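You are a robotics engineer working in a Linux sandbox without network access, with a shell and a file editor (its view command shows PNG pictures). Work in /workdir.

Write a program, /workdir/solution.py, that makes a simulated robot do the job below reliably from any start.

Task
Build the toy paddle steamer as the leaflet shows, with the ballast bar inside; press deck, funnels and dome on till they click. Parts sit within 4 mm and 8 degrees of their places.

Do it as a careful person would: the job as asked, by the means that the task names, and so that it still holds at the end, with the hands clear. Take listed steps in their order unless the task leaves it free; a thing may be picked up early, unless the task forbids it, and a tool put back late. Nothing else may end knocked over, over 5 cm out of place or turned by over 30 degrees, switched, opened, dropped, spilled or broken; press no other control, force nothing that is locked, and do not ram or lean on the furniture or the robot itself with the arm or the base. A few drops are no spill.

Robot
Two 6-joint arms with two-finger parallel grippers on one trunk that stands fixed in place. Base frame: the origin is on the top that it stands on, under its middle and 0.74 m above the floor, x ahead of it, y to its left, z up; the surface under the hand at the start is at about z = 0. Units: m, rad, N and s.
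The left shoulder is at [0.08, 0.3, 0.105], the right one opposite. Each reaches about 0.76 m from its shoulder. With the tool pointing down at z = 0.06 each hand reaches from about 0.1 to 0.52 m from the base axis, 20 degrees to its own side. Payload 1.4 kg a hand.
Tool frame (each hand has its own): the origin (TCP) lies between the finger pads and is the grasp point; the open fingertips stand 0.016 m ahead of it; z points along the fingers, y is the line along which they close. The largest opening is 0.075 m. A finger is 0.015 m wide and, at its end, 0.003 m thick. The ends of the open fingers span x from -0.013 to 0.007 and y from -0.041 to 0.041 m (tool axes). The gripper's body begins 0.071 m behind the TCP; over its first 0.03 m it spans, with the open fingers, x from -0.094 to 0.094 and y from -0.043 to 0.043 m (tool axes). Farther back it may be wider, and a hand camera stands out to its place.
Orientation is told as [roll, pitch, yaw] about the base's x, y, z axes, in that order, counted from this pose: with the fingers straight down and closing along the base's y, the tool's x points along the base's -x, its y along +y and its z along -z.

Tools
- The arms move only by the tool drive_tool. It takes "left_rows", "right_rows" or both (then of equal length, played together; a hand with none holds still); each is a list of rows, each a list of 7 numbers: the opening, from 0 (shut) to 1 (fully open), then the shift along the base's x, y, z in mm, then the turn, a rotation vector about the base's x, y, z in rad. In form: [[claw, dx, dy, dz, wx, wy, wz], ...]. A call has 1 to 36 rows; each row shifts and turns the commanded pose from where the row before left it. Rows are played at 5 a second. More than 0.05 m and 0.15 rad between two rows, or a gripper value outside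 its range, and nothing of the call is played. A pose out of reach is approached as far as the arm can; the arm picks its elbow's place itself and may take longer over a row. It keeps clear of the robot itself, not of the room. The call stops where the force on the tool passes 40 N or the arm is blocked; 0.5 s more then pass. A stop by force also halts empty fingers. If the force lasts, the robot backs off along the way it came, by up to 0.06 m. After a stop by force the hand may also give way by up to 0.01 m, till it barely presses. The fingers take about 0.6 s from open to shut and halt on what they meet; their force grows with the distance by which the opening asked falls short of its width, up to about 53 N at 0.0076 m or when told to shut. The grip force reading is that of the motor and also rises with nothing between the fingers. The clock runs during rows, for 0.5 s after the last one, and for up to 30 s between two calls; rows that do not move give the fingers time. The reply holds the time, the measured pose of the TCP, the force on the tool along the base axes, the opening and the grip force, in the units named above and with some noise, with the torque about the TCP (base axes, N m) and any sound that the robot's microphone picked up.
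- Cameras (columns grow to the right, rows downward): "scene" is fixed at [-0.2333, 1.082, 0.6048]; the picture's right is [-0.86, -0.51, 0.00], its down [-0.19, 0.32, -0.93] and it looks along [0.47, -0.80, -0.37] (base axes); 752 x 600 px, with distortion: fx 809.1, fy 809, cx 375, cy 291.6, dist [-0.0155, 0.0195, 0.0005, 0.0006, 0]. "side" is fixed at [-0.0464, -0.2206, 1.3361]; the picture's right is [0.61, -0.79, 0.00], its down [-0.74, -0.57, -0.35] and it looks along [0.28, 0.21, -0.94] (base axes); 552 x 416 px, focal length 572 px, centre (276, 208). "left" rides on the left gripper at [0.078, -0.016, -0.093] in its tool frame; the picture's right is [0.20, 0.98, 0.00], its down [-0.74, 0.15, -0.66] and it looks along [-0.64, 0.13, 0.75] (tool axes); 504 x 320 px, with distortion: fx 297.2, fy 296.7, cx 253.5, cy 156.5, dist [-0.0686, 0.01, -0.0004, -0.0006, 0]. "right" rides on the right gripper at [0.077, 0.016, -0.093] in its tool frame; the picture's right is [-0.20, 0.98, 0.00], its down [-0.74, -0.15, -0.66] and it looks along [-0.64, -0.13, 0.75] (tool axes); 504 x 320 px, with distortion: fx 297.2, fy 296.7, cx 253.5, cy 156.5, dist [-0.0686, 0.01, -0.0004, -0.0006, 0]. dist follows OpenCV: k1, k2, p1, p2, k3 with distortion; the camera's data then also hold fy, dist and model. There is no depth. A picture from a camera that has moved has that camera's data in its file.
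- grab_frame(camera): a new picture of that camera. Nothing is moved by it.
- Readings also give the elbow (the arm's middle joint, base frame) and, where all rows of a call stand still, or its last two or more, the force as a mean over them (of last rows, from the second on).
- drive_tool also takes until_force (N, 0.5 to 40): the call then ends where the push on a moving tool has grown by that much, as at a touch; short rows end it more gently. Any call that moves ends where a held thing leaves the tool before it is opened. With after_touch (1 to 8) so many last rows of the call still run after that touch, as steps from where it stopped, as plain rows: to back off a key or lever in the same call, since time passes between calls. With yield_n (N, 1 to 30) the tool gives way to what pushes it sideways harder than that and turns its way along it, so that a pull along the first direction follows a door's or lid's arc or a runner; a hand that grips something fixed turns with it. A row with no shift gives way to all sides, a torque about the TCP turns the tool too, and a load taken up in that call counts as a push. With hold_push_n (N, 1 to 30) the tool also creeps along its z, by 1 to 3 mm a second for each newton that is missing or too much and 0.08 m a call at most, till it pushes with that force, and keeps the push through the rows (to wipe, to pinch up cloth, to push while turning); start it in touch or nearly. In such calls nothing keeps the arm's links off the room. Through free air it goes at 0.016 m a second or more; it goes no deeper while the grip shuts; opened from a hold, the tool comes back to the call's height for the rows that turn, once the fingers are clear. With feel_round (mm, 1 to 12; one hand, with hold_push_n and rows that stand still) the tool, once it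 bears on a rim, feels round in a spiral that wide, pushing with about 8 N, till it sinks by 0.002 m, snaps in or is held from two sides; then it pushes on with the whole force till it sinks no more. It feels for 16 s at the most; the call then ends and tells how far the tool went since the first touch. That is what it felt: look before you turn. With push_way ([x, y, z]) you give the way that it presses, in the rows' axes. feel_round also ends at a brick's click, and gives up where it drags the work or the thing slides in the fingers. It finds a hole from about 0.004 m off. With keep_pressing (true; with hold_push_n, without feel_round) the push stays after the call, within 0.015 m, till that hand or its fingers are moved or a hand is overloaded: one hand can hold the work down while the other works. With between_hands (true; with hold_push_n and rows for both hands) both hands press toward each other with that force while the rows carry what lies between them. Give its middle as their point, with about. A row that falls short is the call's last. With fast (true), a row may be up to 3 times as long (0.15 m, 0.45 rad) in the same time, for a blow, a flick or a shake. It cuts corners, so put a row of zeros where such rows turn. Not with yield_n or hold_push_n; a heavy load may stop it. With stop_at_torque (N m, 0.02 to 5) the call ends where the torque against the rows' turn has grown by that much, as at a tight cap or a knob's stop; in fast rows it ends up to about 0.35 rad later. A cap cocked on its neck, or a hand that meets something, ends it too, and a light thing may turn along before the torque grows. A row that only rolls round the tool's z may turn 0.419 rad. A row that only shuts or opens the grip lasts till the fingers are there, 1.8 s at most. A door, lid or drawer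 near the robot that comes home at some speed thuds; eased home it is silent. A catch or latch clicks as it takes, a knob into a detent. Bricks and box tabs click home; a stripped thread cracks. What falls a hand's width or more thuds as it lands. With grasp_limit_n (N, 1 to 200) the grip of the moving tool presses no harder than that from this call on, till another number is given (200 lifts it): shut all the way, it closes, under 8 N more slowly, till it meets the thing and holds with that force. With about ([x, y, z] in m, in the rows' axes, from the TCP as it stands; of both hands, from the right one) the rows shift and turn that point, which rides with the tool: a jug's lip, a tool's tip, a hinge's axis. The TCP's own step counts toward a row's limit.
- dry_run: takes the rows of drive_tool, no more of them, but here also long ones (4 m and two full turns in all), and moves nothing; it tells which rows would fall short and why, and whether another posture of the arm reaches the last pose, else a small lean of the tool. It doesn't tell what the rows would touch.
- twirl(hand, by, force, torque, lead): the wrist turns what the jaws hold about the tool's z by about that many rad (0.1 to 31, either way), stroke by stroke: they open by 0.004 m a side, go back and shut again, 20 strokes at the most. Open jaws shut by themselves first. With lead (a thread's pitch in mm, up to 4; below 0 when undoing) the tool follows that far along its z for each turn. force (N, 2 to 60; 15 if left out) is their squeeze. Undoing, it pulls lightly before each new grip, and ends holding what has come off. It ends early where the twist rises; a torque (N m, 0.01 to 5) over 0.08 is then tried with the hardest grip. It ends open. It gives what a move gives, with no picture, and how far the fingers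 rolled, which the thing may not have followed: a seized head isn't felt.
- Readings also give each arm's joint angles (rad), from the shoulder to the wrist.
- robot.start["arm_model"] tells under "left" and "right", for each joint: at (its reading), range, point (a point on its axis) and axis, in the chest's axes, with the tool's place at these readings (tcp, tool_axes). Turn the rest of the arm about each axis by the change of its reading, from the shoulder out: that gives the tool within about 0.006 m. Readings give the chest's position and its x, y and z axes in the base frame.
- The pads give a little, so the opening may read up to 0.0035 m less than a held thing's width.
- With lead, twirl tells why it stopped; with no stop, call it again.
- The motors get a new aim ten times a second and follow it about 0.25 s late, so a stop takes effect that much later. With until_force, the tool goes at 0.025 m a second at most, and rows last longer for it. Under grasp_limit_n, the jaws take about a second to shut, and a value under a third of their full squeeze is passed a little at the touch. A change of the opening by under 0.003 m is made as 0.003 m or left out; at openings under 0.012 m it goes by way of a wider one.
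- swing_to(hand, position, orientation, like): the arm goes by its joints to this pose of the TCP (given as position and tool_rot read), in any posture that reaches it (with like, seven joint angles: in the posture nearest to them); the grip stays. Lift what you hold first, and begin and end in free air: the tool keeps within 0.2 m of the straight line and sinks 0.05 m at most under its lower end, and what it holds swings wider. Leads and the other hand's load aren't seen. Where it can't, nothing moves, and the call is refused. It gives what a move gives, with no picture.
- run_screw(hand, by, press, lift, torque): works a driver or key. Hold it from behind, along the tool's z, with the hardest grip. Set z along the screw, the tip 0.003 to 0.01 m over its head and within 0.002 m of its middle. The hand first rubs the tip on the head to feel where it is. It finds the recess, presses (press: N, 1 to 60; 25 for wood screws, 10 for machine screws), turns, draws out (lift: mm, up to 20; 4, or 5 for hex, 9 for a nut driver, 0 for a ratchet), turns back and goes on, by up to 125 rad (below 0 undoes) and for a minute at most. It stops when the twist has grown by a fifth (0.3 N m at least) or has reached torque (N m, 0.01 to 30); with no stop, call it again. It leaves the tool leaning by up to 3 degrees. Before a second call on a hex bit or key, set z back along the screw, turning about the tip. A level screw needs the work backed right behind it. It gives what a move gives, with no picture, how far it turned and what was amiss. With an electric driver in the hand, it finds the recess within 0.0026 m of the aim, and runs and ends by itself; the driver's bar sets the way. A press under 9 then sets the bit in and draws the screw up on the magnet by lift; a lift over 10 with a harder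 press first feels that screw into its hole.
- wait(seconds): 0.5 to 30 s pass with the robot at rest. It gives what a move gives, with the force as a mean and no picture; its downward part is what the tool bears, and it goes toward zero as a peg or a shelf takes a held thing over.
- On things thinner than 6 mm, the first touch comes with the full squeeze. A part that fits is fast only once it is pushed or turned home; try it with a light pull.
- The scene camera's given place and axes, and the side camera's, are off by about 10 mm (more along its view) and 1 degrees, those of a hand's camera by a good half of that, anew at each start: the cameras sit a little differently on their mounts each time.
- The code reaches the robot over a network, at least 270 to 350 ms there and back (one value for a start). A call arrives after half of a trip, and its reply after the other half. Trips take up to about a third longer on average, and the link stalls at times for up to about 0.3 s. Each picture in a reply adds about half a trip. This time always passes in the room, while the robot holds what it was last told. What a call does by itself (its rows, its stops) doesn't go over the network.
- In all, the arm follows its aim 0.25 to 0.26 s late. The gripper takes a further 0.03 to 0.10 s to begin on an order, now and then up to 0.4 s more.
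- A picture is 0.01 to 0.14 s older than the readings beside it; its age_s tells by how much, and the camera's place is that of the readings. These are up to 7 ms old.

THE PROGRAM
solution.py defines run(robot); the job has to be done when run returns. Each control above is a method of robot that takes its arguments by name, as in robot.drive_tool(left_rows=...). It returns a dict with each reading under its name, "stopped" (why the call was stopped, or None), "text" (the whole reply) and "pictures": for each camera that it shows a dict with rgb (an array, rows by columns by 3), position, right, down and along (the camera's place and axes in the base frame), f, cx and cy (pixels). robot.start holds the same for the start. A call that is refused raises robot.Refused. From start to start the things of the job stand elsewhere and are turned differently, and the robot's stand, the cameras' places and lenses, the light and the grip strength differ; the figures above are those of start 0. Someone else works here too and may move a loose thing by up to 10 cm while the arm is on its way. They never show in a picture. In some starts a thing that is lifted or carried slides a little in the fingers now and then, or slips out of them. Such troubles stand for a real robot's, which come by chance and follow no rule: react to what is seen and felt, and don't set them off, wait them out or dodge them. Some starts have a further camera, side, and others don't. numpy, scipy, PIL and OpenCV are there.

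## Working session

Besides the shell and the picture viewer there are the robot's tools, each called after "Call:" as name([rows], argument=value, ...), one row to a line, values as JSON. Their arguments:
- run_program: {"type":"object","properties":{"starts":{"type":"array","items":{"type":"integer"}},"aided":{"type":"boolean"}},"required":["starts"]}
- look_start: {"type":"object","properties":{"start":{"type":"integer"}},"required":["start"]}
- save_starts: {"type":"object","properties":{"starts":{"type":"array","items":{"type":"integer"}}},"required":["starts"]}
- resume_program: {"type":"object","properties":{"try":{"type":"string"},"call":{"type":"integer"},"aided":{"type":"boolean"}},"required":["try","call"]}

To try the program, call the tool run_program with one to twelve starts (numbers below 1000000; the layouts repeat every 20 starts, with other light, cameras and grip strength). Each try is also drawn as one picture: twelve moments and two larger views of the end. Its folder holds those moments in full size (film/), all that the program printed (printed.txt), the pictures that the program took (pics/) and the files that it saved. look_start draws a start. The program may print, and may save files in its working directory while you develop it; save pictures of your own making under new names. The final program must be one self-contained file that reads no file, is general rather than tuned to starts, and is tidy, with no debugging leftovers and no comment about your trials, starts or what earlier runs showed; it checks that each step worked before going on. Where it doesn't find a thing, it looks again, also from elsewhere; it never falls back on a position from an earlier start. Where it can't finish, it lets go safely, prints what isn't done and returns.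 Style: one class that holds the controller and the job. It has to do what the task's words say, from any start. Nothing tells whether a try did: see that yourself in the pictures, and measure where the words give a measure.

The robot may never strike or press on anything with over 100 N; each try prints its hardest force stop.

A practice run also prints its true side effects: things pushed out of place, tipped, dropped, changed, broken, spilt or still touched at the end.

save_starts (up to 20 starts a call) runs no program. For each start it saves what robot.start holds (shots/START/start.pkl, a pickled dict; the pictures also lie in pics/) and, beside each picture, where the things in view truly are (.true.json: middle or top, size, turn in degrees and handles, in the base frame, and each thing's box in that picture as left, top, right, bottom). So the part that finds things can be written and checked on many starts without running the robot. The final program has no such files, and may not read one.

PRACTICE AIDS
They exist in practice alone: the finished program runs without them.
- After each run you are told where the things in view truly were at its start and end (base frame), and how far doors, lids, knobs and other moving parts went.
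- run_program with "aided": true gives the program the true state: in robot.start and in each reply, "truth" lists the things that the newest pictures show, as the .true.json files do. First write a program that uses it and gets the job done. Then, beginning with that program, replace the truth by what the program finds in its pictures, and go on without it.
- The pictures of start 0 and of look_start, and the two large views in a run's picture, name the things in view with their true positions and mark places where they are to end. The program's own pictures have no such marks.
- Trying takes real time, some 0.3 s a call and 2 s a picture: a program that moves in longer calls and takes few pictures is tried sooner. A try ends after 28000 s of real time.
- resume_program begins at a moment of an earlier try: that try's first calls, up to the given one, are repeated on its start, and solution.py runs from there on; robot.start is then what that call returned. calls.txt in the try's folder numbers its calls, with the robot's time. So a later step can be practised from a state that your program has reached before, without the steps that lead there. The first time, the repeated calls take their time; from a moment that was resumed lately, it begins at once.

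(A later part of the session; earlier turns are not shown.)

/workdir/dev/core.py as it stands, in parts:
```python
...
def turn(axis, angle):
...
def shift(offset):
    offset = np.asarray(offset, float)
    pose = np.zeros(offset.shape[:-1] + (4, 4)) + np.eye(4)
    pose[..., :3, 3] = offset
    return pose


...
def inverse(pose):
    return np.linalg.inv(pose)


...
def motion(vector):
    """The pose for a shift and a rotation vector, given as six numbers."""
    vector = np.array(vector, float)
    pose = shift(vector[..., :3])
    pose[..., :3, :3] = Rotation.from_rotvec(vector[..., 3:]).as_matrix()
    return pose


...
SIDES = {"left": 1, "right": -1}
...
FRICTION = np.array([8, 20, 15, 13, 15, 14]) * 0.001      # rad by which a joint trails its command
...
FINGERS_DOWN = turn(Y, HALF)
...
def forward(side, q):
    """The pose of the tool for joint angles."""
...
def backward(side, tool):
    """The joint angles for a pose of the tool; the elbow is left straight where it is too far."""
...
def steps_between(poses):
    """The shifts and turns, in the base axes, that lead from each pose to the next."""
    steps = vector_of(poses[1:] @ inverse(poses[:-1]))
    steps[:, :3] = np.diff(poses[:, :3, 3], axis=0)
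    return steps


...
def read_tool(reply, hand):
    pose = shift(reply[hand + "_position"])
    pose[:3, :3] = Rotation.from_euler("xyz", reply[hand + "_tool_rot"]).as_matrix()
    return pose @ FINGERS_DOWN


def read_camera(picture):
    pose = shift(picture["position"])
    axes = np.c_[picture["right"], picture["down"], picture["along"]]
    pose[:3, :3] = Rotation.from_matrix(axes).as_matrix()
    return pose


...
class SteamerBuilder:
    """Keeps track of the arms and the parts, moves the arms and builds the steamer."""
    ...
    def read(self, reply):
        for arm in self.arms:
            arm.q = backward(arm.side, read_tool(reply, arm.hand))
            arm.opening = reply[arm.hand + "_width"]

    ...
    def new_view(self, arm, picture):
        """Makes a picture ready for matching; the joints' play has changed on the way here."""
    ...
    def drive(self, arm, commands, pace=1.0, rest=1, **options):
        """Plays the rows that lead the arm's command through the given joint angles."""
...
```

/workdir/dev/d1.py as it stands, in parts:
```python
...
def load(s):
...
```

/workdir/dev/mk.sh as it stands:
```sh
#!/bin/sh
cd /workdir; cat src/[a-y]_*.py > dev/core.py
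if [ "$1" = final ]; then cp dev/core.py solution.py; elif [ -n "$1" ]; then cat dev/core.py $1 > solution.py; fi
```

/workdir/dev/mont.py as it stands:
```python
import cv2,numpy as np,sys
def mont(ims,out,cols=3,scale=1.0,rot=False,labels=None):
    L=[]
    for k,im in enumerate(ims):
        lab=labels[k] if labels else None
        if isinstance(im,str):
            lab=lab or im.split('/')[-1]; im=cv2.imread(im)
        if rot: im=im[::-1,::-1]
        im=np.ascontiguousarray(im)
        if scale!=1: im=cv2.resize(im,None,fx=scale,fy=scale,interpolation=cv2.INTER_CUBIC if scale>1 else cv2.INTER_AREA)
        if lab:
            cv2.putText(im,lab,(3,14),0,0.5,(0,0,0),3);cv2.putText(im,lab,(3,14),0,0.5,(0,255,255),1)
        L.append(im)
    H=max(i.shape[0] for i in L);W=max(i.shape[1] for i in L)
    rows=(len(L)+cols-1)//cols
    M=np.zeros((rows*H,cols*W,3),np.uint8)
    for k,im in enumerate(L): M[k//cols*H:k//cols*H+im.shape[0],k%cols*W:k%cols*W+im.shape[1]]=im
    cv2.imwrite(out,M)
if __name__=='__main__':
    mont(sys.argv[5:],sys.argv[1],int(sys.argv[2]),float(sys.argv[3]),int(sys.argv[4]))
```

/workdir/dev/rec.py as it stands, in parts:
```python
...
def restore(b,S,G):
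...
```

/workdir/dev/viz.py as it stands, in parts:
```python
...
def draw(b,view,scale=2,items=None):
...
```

```bash
cd /workdir; cut -c1-220 runs/009_start0/log.txt | grep -v '^  File\|^    ~\|travel' | head -190
```

```text
> get_bearings #0 t=0
 look left #6 
 look left #8 
 look right #13 
 look right #15 
 recognise hull #16 0.85:269@357,56 0.39:-25@378,-36 0.43:-81@358,14 [3s]
 look left #18 hull:0.84/3/202
 look left #20 hull:0.84/4/283
 set_opening left 0.075 #22 F[-5.6  2.1 -5. ] w74.9 g0
 look left #23 hull:0.90/4/372
 look left #25 hull:0.89/6/592
 look right #28 hull:0.80/1/186
 look right #30 hull:0.86/1/121
 set_opening right 0.075 #32 F[1.5 1.7 2.8] w74.9 g0
 look right #33 hull:0.89/3/366
 look right #35 hull:0.91/6/519
 > survey #35 t=99
  set_opening left 0.002 #36 F[-0.2 -0.3 -3.3] w3.6 g0
  look left #39 
  look left #41 hull:0.86/1/245
  look left #43 hull:0.84/1/198
  look left #45 hull:0.86/2/339
  look left #47 hull:0.83/1/289
  set_opening right 0.002 #49 F[3.5 0.1 3.3] w11.0 g0
  look right #51 
  look right #53 hull:0.86/0/121
  look right #55 hull:0.82/1/187
  look right #57 hull:0.87/1/115
  look right #59 hull:0.87/2/30
 recognise dome #60 0.89:43t@508,-238
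 recognise paddle wheel #60 0.73:27t@263,279 0.48:-3t@317,545 0.48:-4t@384,566 0.36:-10t@381,560
 recognise roof #60 0.79:93t@462,-117 0.72:68t@462,-117
 recognise mast #60 0.69:17t@267,-102
 recognise barrel #60 0.73:34@419,-233
 recognise lifebuoy #60 0.91:36t@213,-214
 recognise cabin #60 0.92:127@370,301 0.81:94@370,301 0.60:22@361,263 0.54:8@378,336 [5s]
 recognise wheelhouse #60 0.85:72t@194,-140
 recognise rear funnel #60 0.76:49@426,179 0.77:49@427,178 0.72:41@426,179 0.69:36@448,111 [3s]
 recognise front funnel #60 0.69:36@448,111 0.69:35@447,110 0.63:24@448,109 0.31:-9@399,-558 [3s]
 recognise deck #60 0.82:239@458,315 0.60:60@458,314 0.59:20@173,-538 0.56:18@341,-537 [3s]
 recognise ballast bar #60 0.88:50@246,201 0.88:49@250,205 0.85:41@248,203 0.82:36t@244,206 [3s]
> mount ballast bar #60 t=165
 > locate ballast bar #60 t=165
   set_opening left 0.075 #62 F[1.3 1.2 3.2] w74.6 g0
   look left ballast bar #63 hull:0.84/2/507 wheel:0.75/1/122 cabin:0.88/0/101
   look left ballast bar #65 hull:0.87/2/403 wheel:0.65/1/94
   recognise ballast bar #65 0.80:69@246,200 0.63:28@244,200 0.54:5t@240,195
  examine ballast bar #65x5 True [246.  200.9  16.8] y47 t0 truth [252. 201.  17.] y-133 t0 est-true [-6.  -0.1 -0.2]
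 plan ballast bar #65 left cost 0.71 w20 tilt 0 stop None
 > pick_up ballast bar #65 t=195
  set_opening left 0.05 #67 F[ 3.  -3.3  0.4] w49.7 g0
  look left #68 hull:0.66/5/506 bar:0.85/2/141
  set_opening left 0.03 #69 F[ 1.4 -3.2  2.1] w29.8 g0
  glide left #70 miss [-2.8 -0.6 -4.7 10.4 12.9 -9. ] F[-3.1  1.6 -2.2] w29.8
  line_up left 0.0008 #73x3 miss [-0.6 -0.5 -0.4  1.   1.4 -2.5]
  look left #74 hull:0.71/5/430 bar:0.79/2/167 wheel:0.95/0/40
  set_opening left 0 #75 F[1.4 0.6 2.2] w19.7 g26
  glide left #76 miss [-2.2  2.7 -4.9  8.   8.1 -2.2] F[-0.2 -0.1 -5. ] w19.7
 > carry left 0.0066 #76 t=221
  look left #78 hull:0.89/13/319 bar:0.81/15/94 funnel:0.77/3/134 | inhand [-5.5  0.7  5.1] [-27.4  32.3  -5.4] off [ 5.9  2.8 18.7] 36
  line_up left #81x3 miss [-2.3  0.7 -4.   7.4 10.9  7. ]
  look left #82 hull:0.86/8/310 bar:0.79/3/79 funnel:0.79/7/96 | inhand [-0.1  0.1  0.5] [-4.3 -4.2 -2.6] off [-0.6 -2.4  5.2] 15
  line_up left #85x3 miss [ 0.1  0.4 -0.7  2.1  4.  -1.8]
  look left #86 hull:0.85/5/294 bar:0.81/3/94 funnel:0.73/2/114 | inhand [-0.1  0.2  0.4] [-6.8 -6.1 -2. ] off [ 0.2 -0.   9.2] 4
 > lower left 0.0066 #86 t=243
  glide left #87 miss [ 0.4 -0.2  2.4 -5.7 -1.8 -0.4] F[ 1.6 -0.9  1.6] w19.7
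  glide left #88 miss [ 0.3 -1.   6.  -3.5 -8.1 -0.6] F[ 2.4 -3.1  5. ] w19.7
 > let_go left #88 t=249
  set_opening left 0.0297 #90 F[-0.3  1.1  0.8] w29.8 g0
  glide left #91 miss [ 0.2  1.6 -5.4 12.   9.2  0.3] F[-1.1  0.1 -3.1] w29.8
  look left #92 hull:0.75/12/307 bar:0.71/9/156 funnel:0.77/2/133
  set_opening left 0.075 #94 F[-0.3 -0.2 -2.8] w74.9 g0
  look left #95 hull:0.76/6/427 !bar:0.32/2/79 funnel:1.00/0/12 funnel:0.80/3/51
 inspect ballast bar left #95x4 True off [2.6 0.  0.1] 25 [338.8  82.8  23. ] y89 t1 truth [344.  91.  27.] y-90 t7 est-true [-5.2 -8.2 -4. ]
> mount paddle wheel #95 t=260
 > locate paddle wheel #95 t=260
   look left paddle wheel #97 hull:0.83/2/318 cabin:0.94/0/156
   look left paddle wheel #99 cabin:0.89/2/117
   recognise paddle wheel #99 0.72:52t@264,279
  examine paddle wheel #99x4 True [264.  279.9  35.4] y90 t90 truth [270. 279.  36.] y-90 t11 est-true [-6.   0.9 -0.6]
 plan paddle wheel #99 left cost 0.89 w52 tilt 0 stop None
 > pick_up paddle wheel #99 t=269
  set_opening left 0.082 #101 F[ 4.2 -1.6  2.1] w74.9 g0
  look left #102 wheel:0.75/2/132 cabin:0.95/1/218
  set_opening left 0.062 #103 F[ 4.  -0.2  3. ] w61.9 g0
  glide left #104 miss [-1.8 -0.3  2.1  5.1 -2.   2.1] F[ 0.9 -1.2  3.8] w61.9
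  line_up left 0.0008 #106x2 miss [ 0.2 -0.4  0.5  2.   0.7  0.3]
  look left #107 wheel:0.74/1/151 cabin:0.97/1/221
  set_opening left 0 #108 F[-1.5 -1.   2.5] w51.1 g30
  glide left #109 miss [-1.6  0.2 -1.4 -0.3  5.3  1.1] F[-0.7 -1.1 -3. ] w51.1
 > carry left 0.0132 #109 t=288
  look left #112 hull:0.55/2/218 !bar:0.15/0/42 wheel:0.77/4/127 deck:0.58/3/104 funnel:0.79/3/112 | inhand [ 0.1 -0.2  1.3] [ 1.4 -0.   6.6] off [-0.4 28.   0.6] 2
  line_up left #115x3 miss [ 0.6 -0.   0.4 -0.7  3.3 -2.6]
  look left #116 hull:0.62/4/213 !bar:0.32/11/49 wheel:0.70/3/125 deck:0.68/0/93 cabin:1.00/5/17 funnel:0.78/2/115 | inhand [ 0.1 -0.2  1.1] [-2.4 -0.   7.9] off [ 0.6 17.1 -0.7] 5
  line_up left #118x2 miss [ 0.2 -0.3 -0.8  1.2 -2.1  1. ]
  look left #119 hull:0.62/5/196 !bar:0.29/10/42 wheel:0.73/3/124 deck:0.67/1/92 cabin:1.00/1/22 funnel:0.78/2/117 | inhand [ 0.1 -0.1  1.1] [-1.7  0.   4. ] off [ 0.4 15.5  0. ] 6
 > lower left 0.0132 #119 t=314
  glide left #120 miss [ 0.1 -0.8  2.9 -2.2 -2.5  2.6] F[0.6 1.  3.2] w51.1
  glide left #121 miss [ 0.4 -0.3  3.5 -4.3 -8.   2.3] F[-0.1 -0.9  3.7] w51.1
 > let_go left #121 t=321
  set_opening left 0.0611 #123 F[1.  1.  0.3] w61.2 g0
  glide left #124 miss [-0.5  0.2 -3.8  2.3  3.8 -0.4] F[-0.2  0.3 -4.4] w61.2
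  look left #125 hull:0.62/3/340 !bar:0.26/11/42 wheel:0.63/0/116 deck:0.63/0/96 cabin:1.00/0/14 funnel:0.77/1/111 funnel:0.77/1/18
  set_opening left 0.075 #127 F[-4.6  0.3 -3. ] w74.9 g0
  look left #128 hull:0.72/2/416 wheel:0.63/0/96 deck:0.73/4/117 cabin:0.98/4/283
 inspect paddle wheel left #128x4 True off [ 0.7  0.  -0.5] 4 [338.4 209.2  42.7] y-90 t90 truth [346. 209.  43.] y90 t11 est-true [-7.6  0.2 -0.3]
> mount deck #128 t=332
 > locate deck #128 t=332
   look left deck #130 hull:0.80/0/45 wheel:0.64/0/46 cabin:0.99/2/93
   look left deck #132 hull:0.77/2/51 wheel:0.80/1/35 cabin:0.95/1/236
   recognise deck #132 0.83:148@457,315 0.56:24@458,341 0.37:-35@429,335 0.34:-41@430,328
  examine deck #132x4 True [457.8 315.9  39.4] y-90 t0 truth [465. 315.  40.] y-90 t0 est-true [-7.2  0.9 -0.6]
 plan deck #132 left cost 0.00 w8 tilt 0 stop None
 > pick_up deck #132 t=340
  set_opening left 0.0378 #134 F[-1.4 -1.2  1.6] w37.0 g0
  look left #135 hull:0.60/0/101 wheel:0.66/0/54 deck:0.86/4/198 cabin:0.97/2/192 funnel:0.65/1/57
  set_opening left 0.0178 #136 F[ 0.  -0.5  2. ] w18.0 g0
  glide left #137 miss [-1.6  0.3  3.   1.8 -4.3 -1.1] F[-7.  -0.8 -2. ] w18.0
  line_up left 0.0008 #139x2 miss [-0.1 -0.   1.  -2.7 -0.2 -1.1]
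  look left #140 hull:0.60/1/124 wheel:0.64/0/41 deck:0.80/3/264 cabin:0.99/0/246 funnel:0.70/0/38
  line_up left 0.0008 #142x2 miss [ 0.4  0.4 -1.8 -0.9  2.1  2.3]
  set_opening left 0 #143 F[-0.2  0.6  3.1] w7.0 g36
  glide left #144 miss [-1.8  0.2 -7.3  1.5 15.2  1.1] F[-0.8  0.1 -5. ] w7.0
 > carry left 0.01 #144 t=372
  look left #146 hull:0.98/5/176 deck:0.85/0/242 funnel:0.79/3/77 | inhand [ 0.5 -0.  -0. ] [ 1.9 -0.5 -0.3] off [ 2.  -1.3 21.7] 18
  line_up left #148x2 miss [ 0.1 -0.2 -0.4 -2.2 -0.1 -3.3]
  look left #149 hull:0.98/3/189 deck:0.85/1/247 funnel:0.78/3/89 | inhand [ 0.6 -0.  -0.1] [ 1.7  0.4 -0.7] off [ 0.9 -0.4 12.7] 7
  line_up left #152x3 miss [-0.1 -0.3 -2.4  5.2  5.  -0. ]
  look left #153 hull:0.98/1/189 deck:0.85/1/247 funnel:0.84/4/102 | inhand [ 0.6 -0.   0. ] [ 0.6  1.4 -0.2] off [ 0.4  0.1 10.9] 7
 > lower left 0.01 #153 t=392
  glide left #154 miss [ 0.5 -0.4 -0.1  4.4  0.7 -0.4] F[ 5.4 -5.6  1.3] w7.0
  glide left #155 miss [-0.2  0.2  4.5 -6.5 -7.9 -0.1] F[ 5.4 -5.6  4. ] w7.0
 > press left 30 #155 t=397
  drive left #156 [337.6  79.9  82.7] F[ 2.3 -4.1  9.7] w7.0
  drive left #157 [337.   79.5  81.5] F[ 2.8 -5.6 15.3] w7.0
  drive left #158 [336.8  79.3  80.6] F[ 1.  -2.4 17.6] w7.0
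  drive left #159 [335.8  80.   78.9] F[ 0.3 -2.1 22.1] w7.0
   !! 160 None ['heard: snap']
  drive left #160 [335.1  79.9  77.6] F[ 1.5 -2.7 26.8] w7.0
  drive left #161 [337.7  80.4  82.2] F[ 0.9 -2.1  1.9] w7.0
 > let_go left #161 t=409
   !! 163 None ['heard: pop']
  set_opening left 0.017 #163 F[-1.   1.7 -1.1] w16.8 g0
  glide left #164 miss [ 0.7 -0.2  1.3 -5.6 -4.4 -0.3] F[-5.8  3.6 -4.2] w16.8
  look left #165 hull:0.94/3/223 deck:0.87/1/172 funnel:0.80/1/39
  set_opening left 0.075 #167 F[ 2.8 -3.3  2.9] w74.6 g0
  look left #168 hull:0.82/5/398 deck:0.64/3/189
 inspect deck left #168x4 True off [0.1 0.4 1.6] 10 [338.4  85.9  68.1] y-90 t0 truth [345.  86.  69.] y-90 t0 est-true [-6.6 -0.1 -0.9]
> mount lifebuoy #168 t=420
 > locate lifebuoy #168 t=420
   set_opening right 0.075 #171 F[-0.4 -2.   3.7] w74.6 g0
   look right lifebuoy #172 wheelh:0.84/1/167
   look right lifebuoy #174 wheelh:0.91/1/33
   recognise lifebuoy #174 0.88:64t@212,-215
  examine lifebuoy #174x6 True [ 213.3 -215.8   14.4] y-0 t1 truth [ 218. -215.   14.] y-42 t0 est-true [-4.7 -0.8  0.4]
 plan lifebuoy #174 left cost 2.31 w33 tilt 10 stop None
 > pick_up lifebuoy #174 t=435
    EXC drive left RuntimeError('the left arm stopped: out of reach')
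Traceback (most recent call last):
RuntimeError: the left arm stopped: out of reach
```

```bash
cd /workdir; sed -n '/> mount ballast/,$p' runs/009_start21/log.txt | cut -c1-200 | grep -v '^  File\|^    [~ts]\|travel\|set_opening' | grep 'inhand\|inspect\|!!\|EXC\|drive\|plan\|examine\|lower\|glide' | head -70; cat > dev/fr.py <<'E'
import pickle,sys
from core import *
np.set_printoptions(precision=1,suppress=True,linewidth=200)
def calls(run):
    C=pickle.load(open(f'/workdir/runs/{run}/calls.pkl','rb'))
    import json
    cmd={};q={}
    for n,name,kw,r in C:
        if name=='grab_frame':continue
        for h,s in SIDES.items():
            if h not in cmd:
                S=pickle.load(open(sorted(__import__('glob').glob(f'/workdir/runs/{run}/snap/mount_*.pkl'),key=lambda f:int(f.split('_')[-1][:-4]))[0],'rb'))
                n0=min(int(f.split('_')[-1][:-4]) for f in __import__('glob').glob(f'/workdir/runs/{run}/snap/mount_*.pkl'))
                a=S['arms'][h=='right'];cmd[h]=forward(s,a['command']);q[h]=a['q']
            if n<=n0:continue
            qn=backward(s,read_tool(r,h))
            if name=='swing_to' and kw['hand']==h:cmd[h]=read_tool({h+'_position':kw['position'],h+'_tool_rot':kw['orientation']},h)
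            if h+'_rows' in kw:
                path=[backward(s,cmd[h])]
                for row in kw[h+'_rows']:
                    p=cmd[h][:3,3]+np.array(row[1:4])/1000;cmd[h]=motion([0,0,0,*row[4:]])@cmd[h];cmd[h][:3,3]=p;path.append(backward(s,cmd[h]))
                yield n,h,np.array(path),q[h],qn,r
            q[h]=qn
if __name__=='__main__':
    for n,h,path,q0,q1,r in calls(sys.argv[1]):
        if int(sys.argv[2])<=n<=int(sys.argv[3]):print(n,h[0],'%2d'%(len(path)-1),'moved',' '.join('%6.1f'%x for x in (q1-q0)*1000),'| lead',' '.join('%6.1f'%x for x in (path[-1]-q1)*1000))
E
cd dev; python3 fr.py 009_start0 66 153; python3 -c "
import pickle
C=pickle.load(open('/workdir/runs/009_start0/calls.pkl','rb'));print({k:v for k,v in C[-1][3].items() if k!='truth'})
C=pickle.load(open('/workdir/runs/009_start21/calls.pkl','rb'));print({k:v for k,v in C[-1][3].items() if k!='truth'})"
```

```text
  examine ballast bar #65x5 True [417.7 378.8  16.8] y155 t0 truth [411. 377.  17.] y155 t0 est-true [ 6.7  1.8 -0.2]
 plan ballast bar #65 left cost 0.71 w20 tilt 0 stop None
  glide left #70 miss [-0.1 -1.1 -2.6 -1.6  6.9 -2.6] F[6.8 2.4 0.6] w29.9
  glide left #79 miss [-2.9 -0.2 -9.5 -5.4 19.   2.2] F[-0.8 -1.7 -5.7] w19.8
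  look left #81 hull:0.89/11/288 bar:0.75/16/79 funnel:0.79/9/21 funnel:0.77/0/23 | inhand [-6.2  0.8  4. ] [-22.9  88.4 -11.3] off [ 8.9  0.9 17.2] 85
  look left #85 hull:0.87/3/256 bar:0.80/4/80 funnel:0.73/1/23 funnel:0.85/0/16 | inhand [-0.2  0.2  0.4] [-6.3 -7.2 -3.6] off [1.1 0.2 8. ] 3
  look left #89 hull:0.84/3/260 bar:0.79/3/82 funnel:0.69/1/23 funnel:0.82/1/18 | inhand [-0.2  0.2  0.4] [-5.8 -5.3 -3.2] off [2.4 1.7 8.8] 7
  look left #93 hull:0.86/3/255 bar:0.78/3/80 funnel:0.80/0/21 funnel:0.88/1/16 | inhand [-0.2  0.1  0.3] [-7.3 -3.7 -3.1] off [1.2 0.2 8.6] 5
 > lower left 0.0066 #96 t=269
  glide left #97 miss [-0.8  0.6  2.1  0.5  0.4 -0.5] F[ 0.7 -0.8  3. ] w19.8
  glide left #98 miss [-0.6  0.7  6.6  0.5  0.3 -0.5] F[ 1.  -2.7  7.7] w19.8
  glide left #101 miss [-1.7 -1.1 -1.6  5.5  5.4 -1. ] F[-0.9 -0.9 -4. ] w29.6
 inspect ballast bar left #105x4 False off [-2.7  1.3 -0.6] 50 [303.9 136.9  22.3] y90 t3 truth [295. 144.  27.] y90 t8 est-true [ 8.9 -7.1 -4.7]
  examine paddle wheel #109x4 True [226.9 328.8  35.8] y90 t91 truth [220. 329.  36.] y-90 t11 est-true [ 6.9 -0.2 -0.2]
 plan paddle wheel #109 left cost 0.89 w52 tilt 1 stop None
  glide left #114 miss [-2.2  1.7  0.6  5.7 -2.9 10.8] F[-0.3  1.6 -3. ] w62.1
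  glide left #119 miss [ -1.4  -1.9  -1.2   0.   -3.5 -12.6] F[-1.4  0.9 -4. ] w51.2
  look left #121 hull:0.60/2/154 !bar:0.16/1/51 wheel:0.75/3/119 | inhand [ 0.1 -0.4  0.5] [ 1.4 -0.  -5.6] off [ 0.4 27.7 -1.8] 6
  look left #125 hull:0.64/2/148 !bar:0.21/2/40 wheel:0.74/2/119 | inhand [ 0.1 -0.4  0.3] [ 4.8 -0.  -1.8] off [ 1.2 14.5  0.1] 8
  look left #129 hull:0.61/2/153 !bar:0.19/1/39 wheel:0.73/2/117 | inhand [ 0.1 -0.3  0.3] [ 7.6 -0.  -1.6] off [ 0.6 17.3 -0.7] 6
  look left #132 hull:0.56/3/140 !bar:0.16/1/39 wheel:0.71/2/112 | inhand [ 0.1 -0.3  0.2] [ 5.1 -0.   0.3] off [ 0.2 16.3 -0.3] 3
 > lower left 0.0132 #132 t=347
  glide left #133 miss [-0.6  0.4  0.3 -2.4 -1.9 -4.4] F[ 0.5 -1.9  3.9] w51.2
  glide left #134 miss [-0.6  0.4  3.  -2.   0.8 -3.3] F[ 1.3 -0.2  6.4] w51.2
  glide left #137 miss [-0.7 -0.6 -1.5 -0.9  2.1 -2.4] F[-0.6  1.2 -3.6] w61.1
 inspect paddle wheel left #141x4 True off [-0.2 -0.2  0.7] 6 [301.4 259.4  42.4] y90 t90 truth [295. 261.  43.] y-90 t11 est-true [ 6.4 -1.6 -0.6]
  examine deck #145x4 True [461.7 450.7  40.1] y176 t1 truth [454. 451.  40.] y175 t0 est-true [ 7.7 -0.3  0.1]
 plan deck #145 left cost 0.11 w8 tilt 9 stop None
  glide left #150 miss [-4.5  0.4  3.7 10.7 -0.2  2.8] F[-6.4 -4.3 -2.6] w18.2
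  glide left #159 miss [-3.6 -2.6 -9.7 -9.3 21.9 -1.1] F[-1.3  0.  -4.9] w7.0
  look left #162 hull:0.95/3/163 deck:0.74/1/273 | inhand [ 0.4  0.  -0.4] [-2.8  2.9 -5.3] off [-0.1 -1.6 26.9] 20
  look left #166 hull:0.90/5/245 deck:0.77/1/253 funnel:0.68/2/85 | inhand [ 0.4  0.1 -0.4] [-1.  -1.5 -4.4] off [ 0.4  0.6 12.4] 1
  look left #168 hull:0.88/4/247 deck:0.77/1/249 funnel:0.64/1/82 | inhand [ 0.4  0.1 -0.3] [-1.1 -2.2 -3.6] off [ 0.2  0.6 11.1] 4
  look left #172 hull:0.90/1/245 deck:0.84/1/314 | inhand [ 0.3  0.  -0.3] [-1.7 -0.5 -3.4] off [ 0.1  0.8 13. ] 5
 > lower left 0.01 #173 t=446
  glide left #174 miss [ 0.3  0.6  3.7  2.4 -1.2  1.8] F[ 0.5 -1.1  4.2] w7.0
  glide left #175 miss [ -0.5  -0.9   8.    9.2 -11.  -14.5] F[ 1.2 -2.8  8.4] w7.3
  drive left #176 [300.5 127.8  81.4] F[ 0.6 -2.2 18.2] w7.3
  drive left #177 [300.4 128.2  80.5] F[ 0.3 -0.7 21.8] w7.3
  drive left #178 [298.6 129.2  78. ] F[ 1.2 -2.4 26.8] w7.5
  drive left #179 [298.4 130.   75.5] F[ 1.7 -1.5 27.6] w7.5
  drive left #180 [298.1 130.3  72. ] F[ 0.9  0.  30.7] w7.3
  drive left #181 [301.4 128.3  78.4] F[-1.3 -0.6  5.6] w7.3
  glide left #184 miss [ 1.6  1.5 -1.4 10.8  3.6  1.7] F[ 1.6  2.4 -3.9] w17.2
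 inspect deck left #188x4 False off [-0.1  0.6  5.3] 54 [302.7 135.1  71.7] y-90 t3 truth [296. 137.  73.] y-90 t3 est-true [ 6.7 -1.9 -1.3]
  examine lifebuoy #195x7 True [ 158.7 -231.8    9.2] y0 t18 truth [ 152. -229.   10.] y20 t19 est-true [ 6.7 -2.8 -0.8]
 plan lifebuoy #195 left cost 6.30 w33 tilt 25 stop None
  glide left #201 miss [  0.5  -0.8 -10.2  16.4  -1.7  -0.7] F[  4.8 -13.9   2. ] w43.4
     EXC drive left RuntimeError('the left arm stopped: out of reach')
    goal = self.glide(arm, before, tool, rest=2)[-1]
66 l 18 moved  -16.4 -397.4  406.7 -291.8 -239.6 -2225.5 | lead  -16.6  -10.9    5.9   -5.0  -15.7  -29.5
67 l  2 moved   -2.0   -1.2    0.8   -0.7   -3.6   -8.8 | lead  -14.5   -9.6    5.1   -4.4  -12.2  -20.6
69 l  2 moved   -0.7   -0.1    0.1   -0.0   -2.2   -2.5 | lead  -13.8   -9.5    5.0   -4.3  -10.0  -18.1
70 l  4 moved   -3.2   23.1   -2.3    0.2   -2.1   -1.0 | lead  -18.9    6.3  -23.9   18.2  -13.7  -15.4
71 l 11 moved   -2.3   30.1   76.7 -113.8    4.1    2.5 | lead  -15.3   11.2   11.7  -10.3   11.6  -17.2
72 l  9 moved  -10.2    0.5   -0.6   -0.9   -6.2   -2.9 | lead  -10.9    3.9   10.9   -8.6  -10.6  -16.9
73 l  9 moved   10.1   -8.3   -0.7    1.9    4.1    0.9 | lead    0.6    4.5   10.3   -8.7   11.4  -17.5
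75 l  2 moved   -0.0   -1.7    1.0   -1.3   -0.1   -1.0 | lead    0.6    6.3    9.3   -7.4   11.5  -16.5
76 l 11 moved   -6.9  -32.5  -61.9  104.4    0.7   -5.9 | lead   -5.5  -20.6  -32.6   21.2   10.8  -12.3
77 l 19 moved   41.8  661.7 -760.1   78.0   -4.1  801.3 | lead    2.4   12.1   12.5   -6.7   -9.3    5.7
79 l  9 moved  -24.4   -0.7   47.0  -32.7  -34.6  -33.1 | lead  -11.0   -3.8    8.1   -3.3  -14.0  -18.4
80 l  9 moved   -6.8   -1.0   -7.3    7.3   -8.9   -6.6 | lead   -9.6   -6.2   13.2   -6.0   -6.8  -13.0
81 l  9 moved    5.6    0.1   11.0   -3.4    5.2   14.2 | lead   -2.7   -6.5    6.1   -4.0   12.4    4.5
83 l  9 moved   -0.4    0.3  -13.7    9.5   -0.6   -9.2 | lead    0.7   -2.8    6.5   -2.8   17.2  -13.4
84 l  9 moved    1.1    0.2   -0.2    1.2    4.3    1.0 | lead    1.0   -2.6    5.9   -2.5   17.2  -14.4
85 l  9 moved   -0.5   -0.4   -2.7    3.2   -0.2   -4.5 | lead    1.5   -2.2    8.0   -5.3   18.2  -12.0
87 l 12 moved   -0.2    1.5   17.7  -24.2   -0.7    2.0 | lead    2.8    6.6   10.6   -8.1   21.2    7.9
88 l  7 moved    3.2   -0.0    4.9   -8.0    5.8    4.3 | lead    0.2   11.6   18.3  -17.0   15.4    4.6
89 l  3 moved   -0.6    0.3   -2.2    2.7   -2.1   -0.6 | lead    0.6   -0.3    2.2   -2.7    2.1    0.6
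90 l  2 moved    0.2   -0.3    0.4   -0.1    0.0    0.2 | lead    0.4    0.0    1.8   -2.6    2.1    0.4
91 l  9 moved   -7.4   -3.8  -59.5   75.3    5.0   -4.9 | lead   -4.9  -32.3  -18.4   15.5   14.7  -10.1
93 l 10 moved -216.6   -5.1  -84.9  131.1 -239.0  310.7 | lead   -9.3  -27.7  -14.2   15.0  -25.4   11.6
94 l  2 moved   -0.2   -1.4    0.1    1.6   -8.8    8.0 | lead   -9.1  -26.2  -14.3   13.4  -16.7    3.7
96 l 11 moved -693.2 -590.1  559.8   60.4   17.1 -128.5 | lead   -3.5   -1.3    7.2  -16.9    5.2  -15.1
98 l 19 moved  213.4  137.0 -111.2   89.2  294.1 2484.1 | lead    0.8   15.4  -22.5   11.7   14.9   14.2
100 l  4 moved -140.3 -223.5  245.8 -199.5   -7.3 -344.3 | lead  -15.5  -11.8   14.9  -23.9  -18.3  -32.3
101 l  2 moved    1.1   -1.9    0.9   -6.3    1.3   -8.2 | lead  -16.6   -9.9   13.9  -17.5  -19.5  -24.2
103 l  2 moved   -1.9   -1.9    0.1   -0.3   -2.4   -4.8 | lead  -14.7   -8.0   13.8  -17.3  -17.2  -19.3
104 l  4 moved   -4.9    1.2    2.0   -8.1   -4.6   -5.8 | lead  -14.3   11.4    8.7  -14.8  -13.5  -18.9
105 l 12 moved    0.6   14.7   90.9 -111.7    1.6    0.4 | lead  -15.0   13.6   12.1  -12.7  -14.9  -19.0
106 l  8 moved   -1.1   12.5    1.8   -5.0   -4.5   -2.6 | lead  -18.0   10.9   14.0  -14.0  -15.7  -22.3
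108 l  2 moved    0.6    2.3   -0.1   -0.1    0.2    0.6 | lead  -18.6    8.7   14.1  -13.8  -15.9  -23.0
109 l 11 moved   -1.7  -18.6  -84.0  107.6    0.3   -0.6 | lead  -15.5  -17.0  -20.1   10.1  -15.6  -20.9
110 l 36 moved  449.9  309.1 -451.8  141.9  -10.8 -2049.9 | lead    0.2   11.3  -20.0  -13.3  -14.9  -35.3
111 l 13 moved  119.5   77.6   45.6 -137.7   -4.5 -522.3 | lead   -2.2   14.8   11.6  -13.6  -13.0   -0.3
113 l  9 moved   -0.6    4.7   34.3  -46.1    1.7    1.5 | lead    4.6   16.5   13.9  -12.1   18.0    6.3
114 l  8 moved   12.1    8.7    5.7   -3.5    5.7    4.6 | lead   -1.9   12.1    8.6   -7.4   13.3    1.7
115 l  9 moved  -15.5    0.1  -11.7    9.9   -7.7  -10.1 | lead  -11.7    8.9   16.0  -12.9  -11.8  -16.1
117 l  8 moved    3.7    1.2    5.3   -1.5    3.1    1.5 | lead   -2.3    8.1   12.2  -11.3   12.8    7.0
118 l  9 moved    2.7   -0.8    0.1   -3.3    1.4    7.7 | lead   -1.3    7.9   10.0   -7.3   11.3    3.4
120 l 12 moved    1.1    0.1   16.6  -20.3   -0.4   -1.8 | lead   -0.4   10.4   19.2  -16.1   12.5  -20.7
121 l 10 moved   -5.8    2.4   40.0  -47.7    0.5   -1.7 | lead   -7.6   15.9   15.6  -12.8   12.2  -19.0
122 l  4 moved    2.4    0.4   -2.9    3.3   -2.7    0.5 | lead   -2.4   -0.4    2.9   -3.3    2.7   -0.5
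123 l  2 moved   -0.4    0.2   -0.2    0.0   -0.0   -0.4 | lead   -2.0   -0.6    3.1   -3.3    2.7   -0.1
124 l  9 moved    2.0  -13.8  -68.1   84.7    3.0   -0.2 | lead   -0.6  -21.8  -25.9   21.8   11.1    0.1
126 l 12 moved -329.9   22.7  -99.7  138.4 -276.8  524.7 | lead  -13.0   17.9  -23.0   15.8  -21.2    8.9
127 l  2 moved    0.6   -0.6    0.8    0.1   -3.4    6.3 | lead  -13.6   18.5  -23.8   15.8  -17.8    2.6
129 l  7 moved   86.7   90.5 -224.6  -29.8  614.7   80.1 | lead   -4.0   21.4  -24.4  -18.4   20.0    3.1
131 l 18 moved    8.0  122.8 -168.4   29.5    7.9 2276.5 | lead    5.4   21.8  -22.6   16.2   13.9   20.9
133 l 25 moved -127.3  114.4    2.6   -0.1 -328.6 -3244.1 | lead  -14.9   23.2    7.0   -9.2  -17.7  -31.6
134 l  2 moved   -0.4    4.4    0.3   -0.4   -3.5  -14.1 | lead  -14.5   18.8    6.6   -8.8  -14.2  -17.5
136 l  2 moved    0.0    0.0    0.0    0.0    0.0    0.0 | lead  -14.5   18.8    6.6   -8.8  -14.2  -17.5
137 l  4 moved   -5.6   -1.5    0.9   -0.8   -2.9   -0.5 | lead  -13.2   19.3  -18.2   -9.9  -14.9  -16.9
138 l 15 moved   -1.7    6.5  148.2 -161.9   -1.1    0.3 | lead  -11.1   22.7   11.6  -12.6  -13.4    4.6
139 l  8 moved    4.1   12.9    0.5   -1.8   -3.5   -0.7 | lead   -1.8   21.6   13.0  -14.7  -11.0    6.1
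141 l  8 moved    2.0   -0.1    7.8   -3.3    3.5   -0.2 | lead   -3.8   22.9    6.3  -13.7    9.5    8.4
142 l  9 moved   -5.6    6.3   -6.8   -1.9   -3.5    3.5 | lead   -8.5   18.1    7.7  -11.4   -8.8    7.1
143 l  2 moved    0.4   -1.6    2.9   -3.3    0.3    1.3 | lead   -8.8   19.6    4.8   -8.1   -9.1    5.8
144 l 11 moved    0.0   -3.6  -70.4   88.1    0.2    1.1 | lead   -8.8  -26.1  -29.2   19.6   -9.3    4.7
145 l 21 moved  685.1  -67.0  -34.1   91.6  -14.8  677.2 | lead   -5.4  -34.4   16.9  -18.4   -3.9    6.4
147 l  9 moved   -3.0   -1.1   43.1  -52.6    2.2   -2.7 | lead   -7.6  -35.2   20.7  -15.5   16.1  -15.8
148 l  9 moved   -0.0  -16.0   15.9   -6.8    5.6   -3.0 | lead   -7.6  -31.2   15.3  -11.5   15.9  -12.8
150 l  8 moved    0.9   -0.6   -7.3    8.0    4.6    4.7 | lead   -9.5  -29.9   20.3  -16.5   14.2    6.5
151 l  8 moved   -1.3    2.8    6.5   -5.1   -4.3    0.8 | lead   -9.8   17.2   17.4  -14.7   -7.4    5.7
152 l  8 moved   -0.0    9.2   -3.1    1.0    2.6   -1.3 | lead  -10.4   10.2   18.9  -15.1   12.7  -12.8
{'stopped': None, 't': 446.6, 'left_position': [0.2059, -0.2319, 0.0961], 'left_tool_rot': [0.136, 0.201, 2.965], 'left_force': [-0.2, 0.7, 1.0], 'left_moment': [-0.07, 0.08, 0.06], 'left_width': 0.0746, 'left_grasp_force': 0.0, 'left_joint angles': [1.421, 1.079, 0.0, 0.361, 1.506, 1.716, -1.925], 'left_elbow': [0.098, 0.0501, 0.2298], 'left hand out of reach, approached as far as the arm can': 'row 31 (row 31: the arm would meet the other arm; short by 0.005 m and 0.0 rad)', 'right_position': [0.311, -0.3628, 0.2551], 'right_tool_rot': [0.0, -0.499, -0.253], 'right_force': [0.1, 1.8, -2.8], 'right_moment': [0.12, 0.08, -0.01], 'right_width': 0.0749, 'right_grasp_force': 0.0, 'right_joint angles': [-0.243, -0.216, 0.0, 1.513, 1.347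, 1.576, 0.009], 'right_elbow': [0.0238, -0.2912, 0.3632], "left joints allow a turn about the tool's z of": [0.0, 0.0], 'chest position': [-0.0001, 0.0, 0.1051], 'chest axes': [[1.0, 0.0, 0.0], [0.0, 1.0, 0.0], [0.0, 0.0, 1.0]]}
{'stopped': None, 't': 521.7, 'left_position': [0.1608, -0.2201, 0.0282], 'left_tool_rot': [0.124, -0.434, -2.691], 'left_force': [3.3, -7.2, 2.7], 'left_moment': [0.01, 0.0, -0.07], 'left_width': 0.0434, 'left_grasp_force': 0.0, 'left_joint angles': [1.333, 0.946, 0.0, 0.829, 1.138, 1.18, -1.285], 'left_elbow': [0.1152, 0.0721, 0.2588], 'left hand out of reach, approached as far as the arm can': 'row 6 (row 6: the arm would meet the other arm; short by 0.008 m and 0.017 rad)', 'right_position': [0.3111, -0.3656, 0.2553], 'right_tool_rot': [-0.005, -0.496, -0.25], 'right_force': [-0.4, 1.4, -3.5], 'right_moment': [0.02, 0.03, 0.08], 'right_width': 0.0749, 'right_grasp_force': 0.1, 'right_joint angles': [-0.253, -0.211, 0.0, 1.504, 1.353, 1.574, -0.002], 'right_elbow': [0.0259, -0.2911, 0.3629], "left joints allow a turn about the tool's z of": [0.0, -0.349], 'chest position': [-0.0001, 0.0001, 0.1051], 'chest axes': [[1.0, 0.0, 0.0], [0.0, 1.0, 0.0], [0.0, 0.0, 1.0]]}
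```

```bash
cd /workdir; cat > dev/tail_fr.py <<'E'


def run(robot):
    import pickle
    b = SteamerBuilder(robot)
    L = []
    q0 = backward(1, shift([0.36, 0.25, 0.115]) @ turn(Y, -0.15) @ turn(Z, 0.5) @ FINGERS_DOWN)
    def go(tag, offs, rest=1):
        rows = {}
        for a in b.arms:
            path = [a.command] + [q0 + np.array(o) * .001 * np.array([1, 1, 1, -1, 1, 1]) for o in offs]
            path += path[-1:] * rest
            rows[a.hand + '_rows'] = [[1.0, *(s[:3] * 1000).tolist(), *s[3:].tolist()] for s in steps_between(forward(a.side, np.array(path)))]
            a.command = path[-1]
        b.read(robot.drive_tool(**rows))
        L.append((tag, b.arms[0].command - q0, [a.q - q0 for a in b.arms]))
    q0 = np.array([0.1, 0.15, 1.45, 1.3, 1.57, 0.3])
    for a in b.arms:
        b.drive(a, [q0])
    o = -40; go('s', [-20, o])
    for step, n, rows in ((1.5, 30, 1), (3, 20, 1), (8, 12, 2), (20, 7, 4)):
        for d in (1, -1):
            for i in range(n):
                go(step, [o + d * step * (k + 1) / rows for k in range(rows)]); o += d * step
    for o in (0, 5, 2, 10, -6, -4, 20, 21):
        go('d', [o + FRICTION * 1000 * a * (-1) ** k for k, a in enumerate(np.linspace(2.0, 0.8, 12))] + [o])
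    pickle.dump(L, open('fr.pkl', 'wb'))
E
sh dev/mk.sh dev/tail_fr.py
cat > dev/lk.py <<'E'
"""replay a recorded look: lk.py run n [n...]"""
import sys,pickle,time,glob,rec,core
from viz import *
from core import *
_B={}
def builder(run):
    if run not in _B:
        S=pickle.load(open(f'/workdir/runs/{run}/snap/start.pkl','rb')) if glob.glob(f'/workdir/runs/{run}/snap/start.pkl') else pickle.load(open('/workdir/shots/0/start.pkl','rb'))
        _B.clear();_B[run]=SteamerBuilder(Record(start=S))
    return _B[run]
def state(run,name):
    b=builder(run);S=pickle.load(open(f'/workdir/runs/{run}/snap/{name}.pkl','rb'));rec.restore(b,S,vars(core));b.S=S;b.by={t.name.split()[0]:t for t in b.things};return b
def raw(run,n):
    b=state(run,f'look_{n}');S=b.S;arm=b.arms[S['hand']=='right']
    arm.q=backward(arm.side,read_camera(S['pic'])@inverse(arm.camera.local));return b,b.new_view(arm,S['pic'])
def look(run,n):
    b=state(run,f'look_{n}');S=b.S
    b.robot.grab_frame=lambda camera:dict(pictures={camera:S['pic']})
    v=b.look(b.arms[S['hand']=='right'],{t.name:t for t in b.things}.get(S['skip']));return b,v
def told(b): return ' '.join('%s%s:%.2f/%.0f/%d'%('' if t.seen else '!',t.name.split()[-1][:6],t.fit.share,t.fit.surprise,t.fit.length) for t in b.things if t.seen is not None)
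if __name__=='__main__':
    ims=[];run=None
    for a in sys.argv[1:]:
        if 'start' in a:run=a;continue
        b,v=look(run,int(a.rstrip('r')));print(a,told(b));ims.append(draw(b,v,2,[] if a[-1]=='r' else None))
    mont(ims,'../v/a.png',2 if len(ims)<=4 else 3,1 if len(ims)<=4 else .66,rot=True)
E
cd dev; OMP_NUM_THREADS=1 python3 lk.py 009_start0 74 78 78r 95
```

```text
74 hull:0.71/5/430 bar:0.79/2/167 wheel:0.95/0/40
78 hull:0.89/13/319 bar:0.81/15/94 funnel:0.77/3/134
78r hull:0.89/13/319 bar:0.81/15/94 funnel:0.77/3/134
95 hull:0.76/6/427 !bar:0.32/2/79 funnel:1.00/0/12 funnel:0.80/3/51
```

Call:
run_program(starts=[0], aided=true)

```text
start 0: the program ran to its end; ended at 219 s after 149 calls; force stops 0; side effects: none; picture: runs/010_start0/film.png
truly, at the start (base frame, m): ballast bar middle [0.252, 0.201, 0.017], turned -133.0 degrees; paddle wheel middle [0.27, 0.279, 0.036], turned -90.0 degrees; toy cabin middle [0.376, 0.301, 0.023], turned -105.0 degrees; cabin roof middle [0.465, -0.12, 0.03], turned -90.0 degrees; toy wheelhouse middle [0.195, -0.141, 0.024], turned 127.0 degrees; toy lifebuoy middle [0.218, -0.215, 0.014], turned -42.0 degrees; toy barrel middle [0.424, -0.235, 0.022], turned 51.0 degrees; toy mast middle [0.275, -0.11, 0.049], turned -90.0 degrees; toy deck middle [0.465, 0.315, 0.04], turned -90.0 degrees; toy funnel middle [0.456, 0.179, 0.02], turned 143.0 degrees; toy funnel middle [0.433, 0.114, 0.02], turned 11.0 degrees; wheelhouse dome middle [0.513, -0.241, 0.018], turned 46.0 degrees; grey work board middle [0.365, 0.08, 0.02], turned -90.0 degrees; toy hull middle [0.345, 0.081, 0.037], turned -90.0 degrees; paddle steamer leaflet middle [0.615, 0.093, 0.133], turned -90.0 degrees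; yellow t-shirt middle [0.324, 0.614, 0.032], its own corners (two of the hem, then the upper outer ends) [[0.235, 0.606, 0.002], [0.309, 0.619, 0.001], [0.368, 0.516, 0.001], [0.265, 0.69, 0.001]], the middle of its top edge [0.411, 0.591, 0.002], 22% lying open
truly, at the end (base frame, m): ballast bar middle [0.252, 0.201, 0.017], turned -133.0 degrees; paddle wheel middle [0.27, 0.279, 0.036], turned -90.0 degrees; toy cabin middle [0.376, 0.301, 0.023], turned -105.0 degrees; cabin roof middle [0.465, -0.12, 0.03], turned -90.0 degrees; toy wheelhouse middle [0.195, -0.141, 0.024], turned 127.0 degrees; toy lifebuoy middle [0.218, -0.215, 0.014], turned -42.0 degrees; toy barrel middle [0.424, -0.235, 0.022], turned 51.0 degrees; toy mast middle [0.275, -0.11, 0.049], turned -90.0 degrees; toy deck middle [0.465, 0.315, 0.04], turned -90.0 degrees; toy funnel middle [0.456, 0.179, 0.02], turned 143.0 degrees; toy funnel middle [0.433, 0.114, 0.02], turned 11.0 degrees; wheelhouse dome middle [0.513, -0.241, 0.018], turned 46.0 degrees; grey work board middle [0.365, 0.08, 0.02], turned -90.0 degrees; toy hull middle [0.345, 0.081, 0.037], turned -90.0 degrees; paddle steamer leaflet middle [0.615, 0.093, 0.133], turned -90.0 degrees; yellow t-shirt middle [0.324, 0.614, 0.032], its own corners (two of the hem, then the upper outer ends) [[0.235, 0.606, 0.002], [0.309, 0.619, 0.001], [0.368, 0.516, 0.001], [0.265, 0.69, 0.001]], the middle of its top edge [0.411, 0.591, 0.002], 22% lying open
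```

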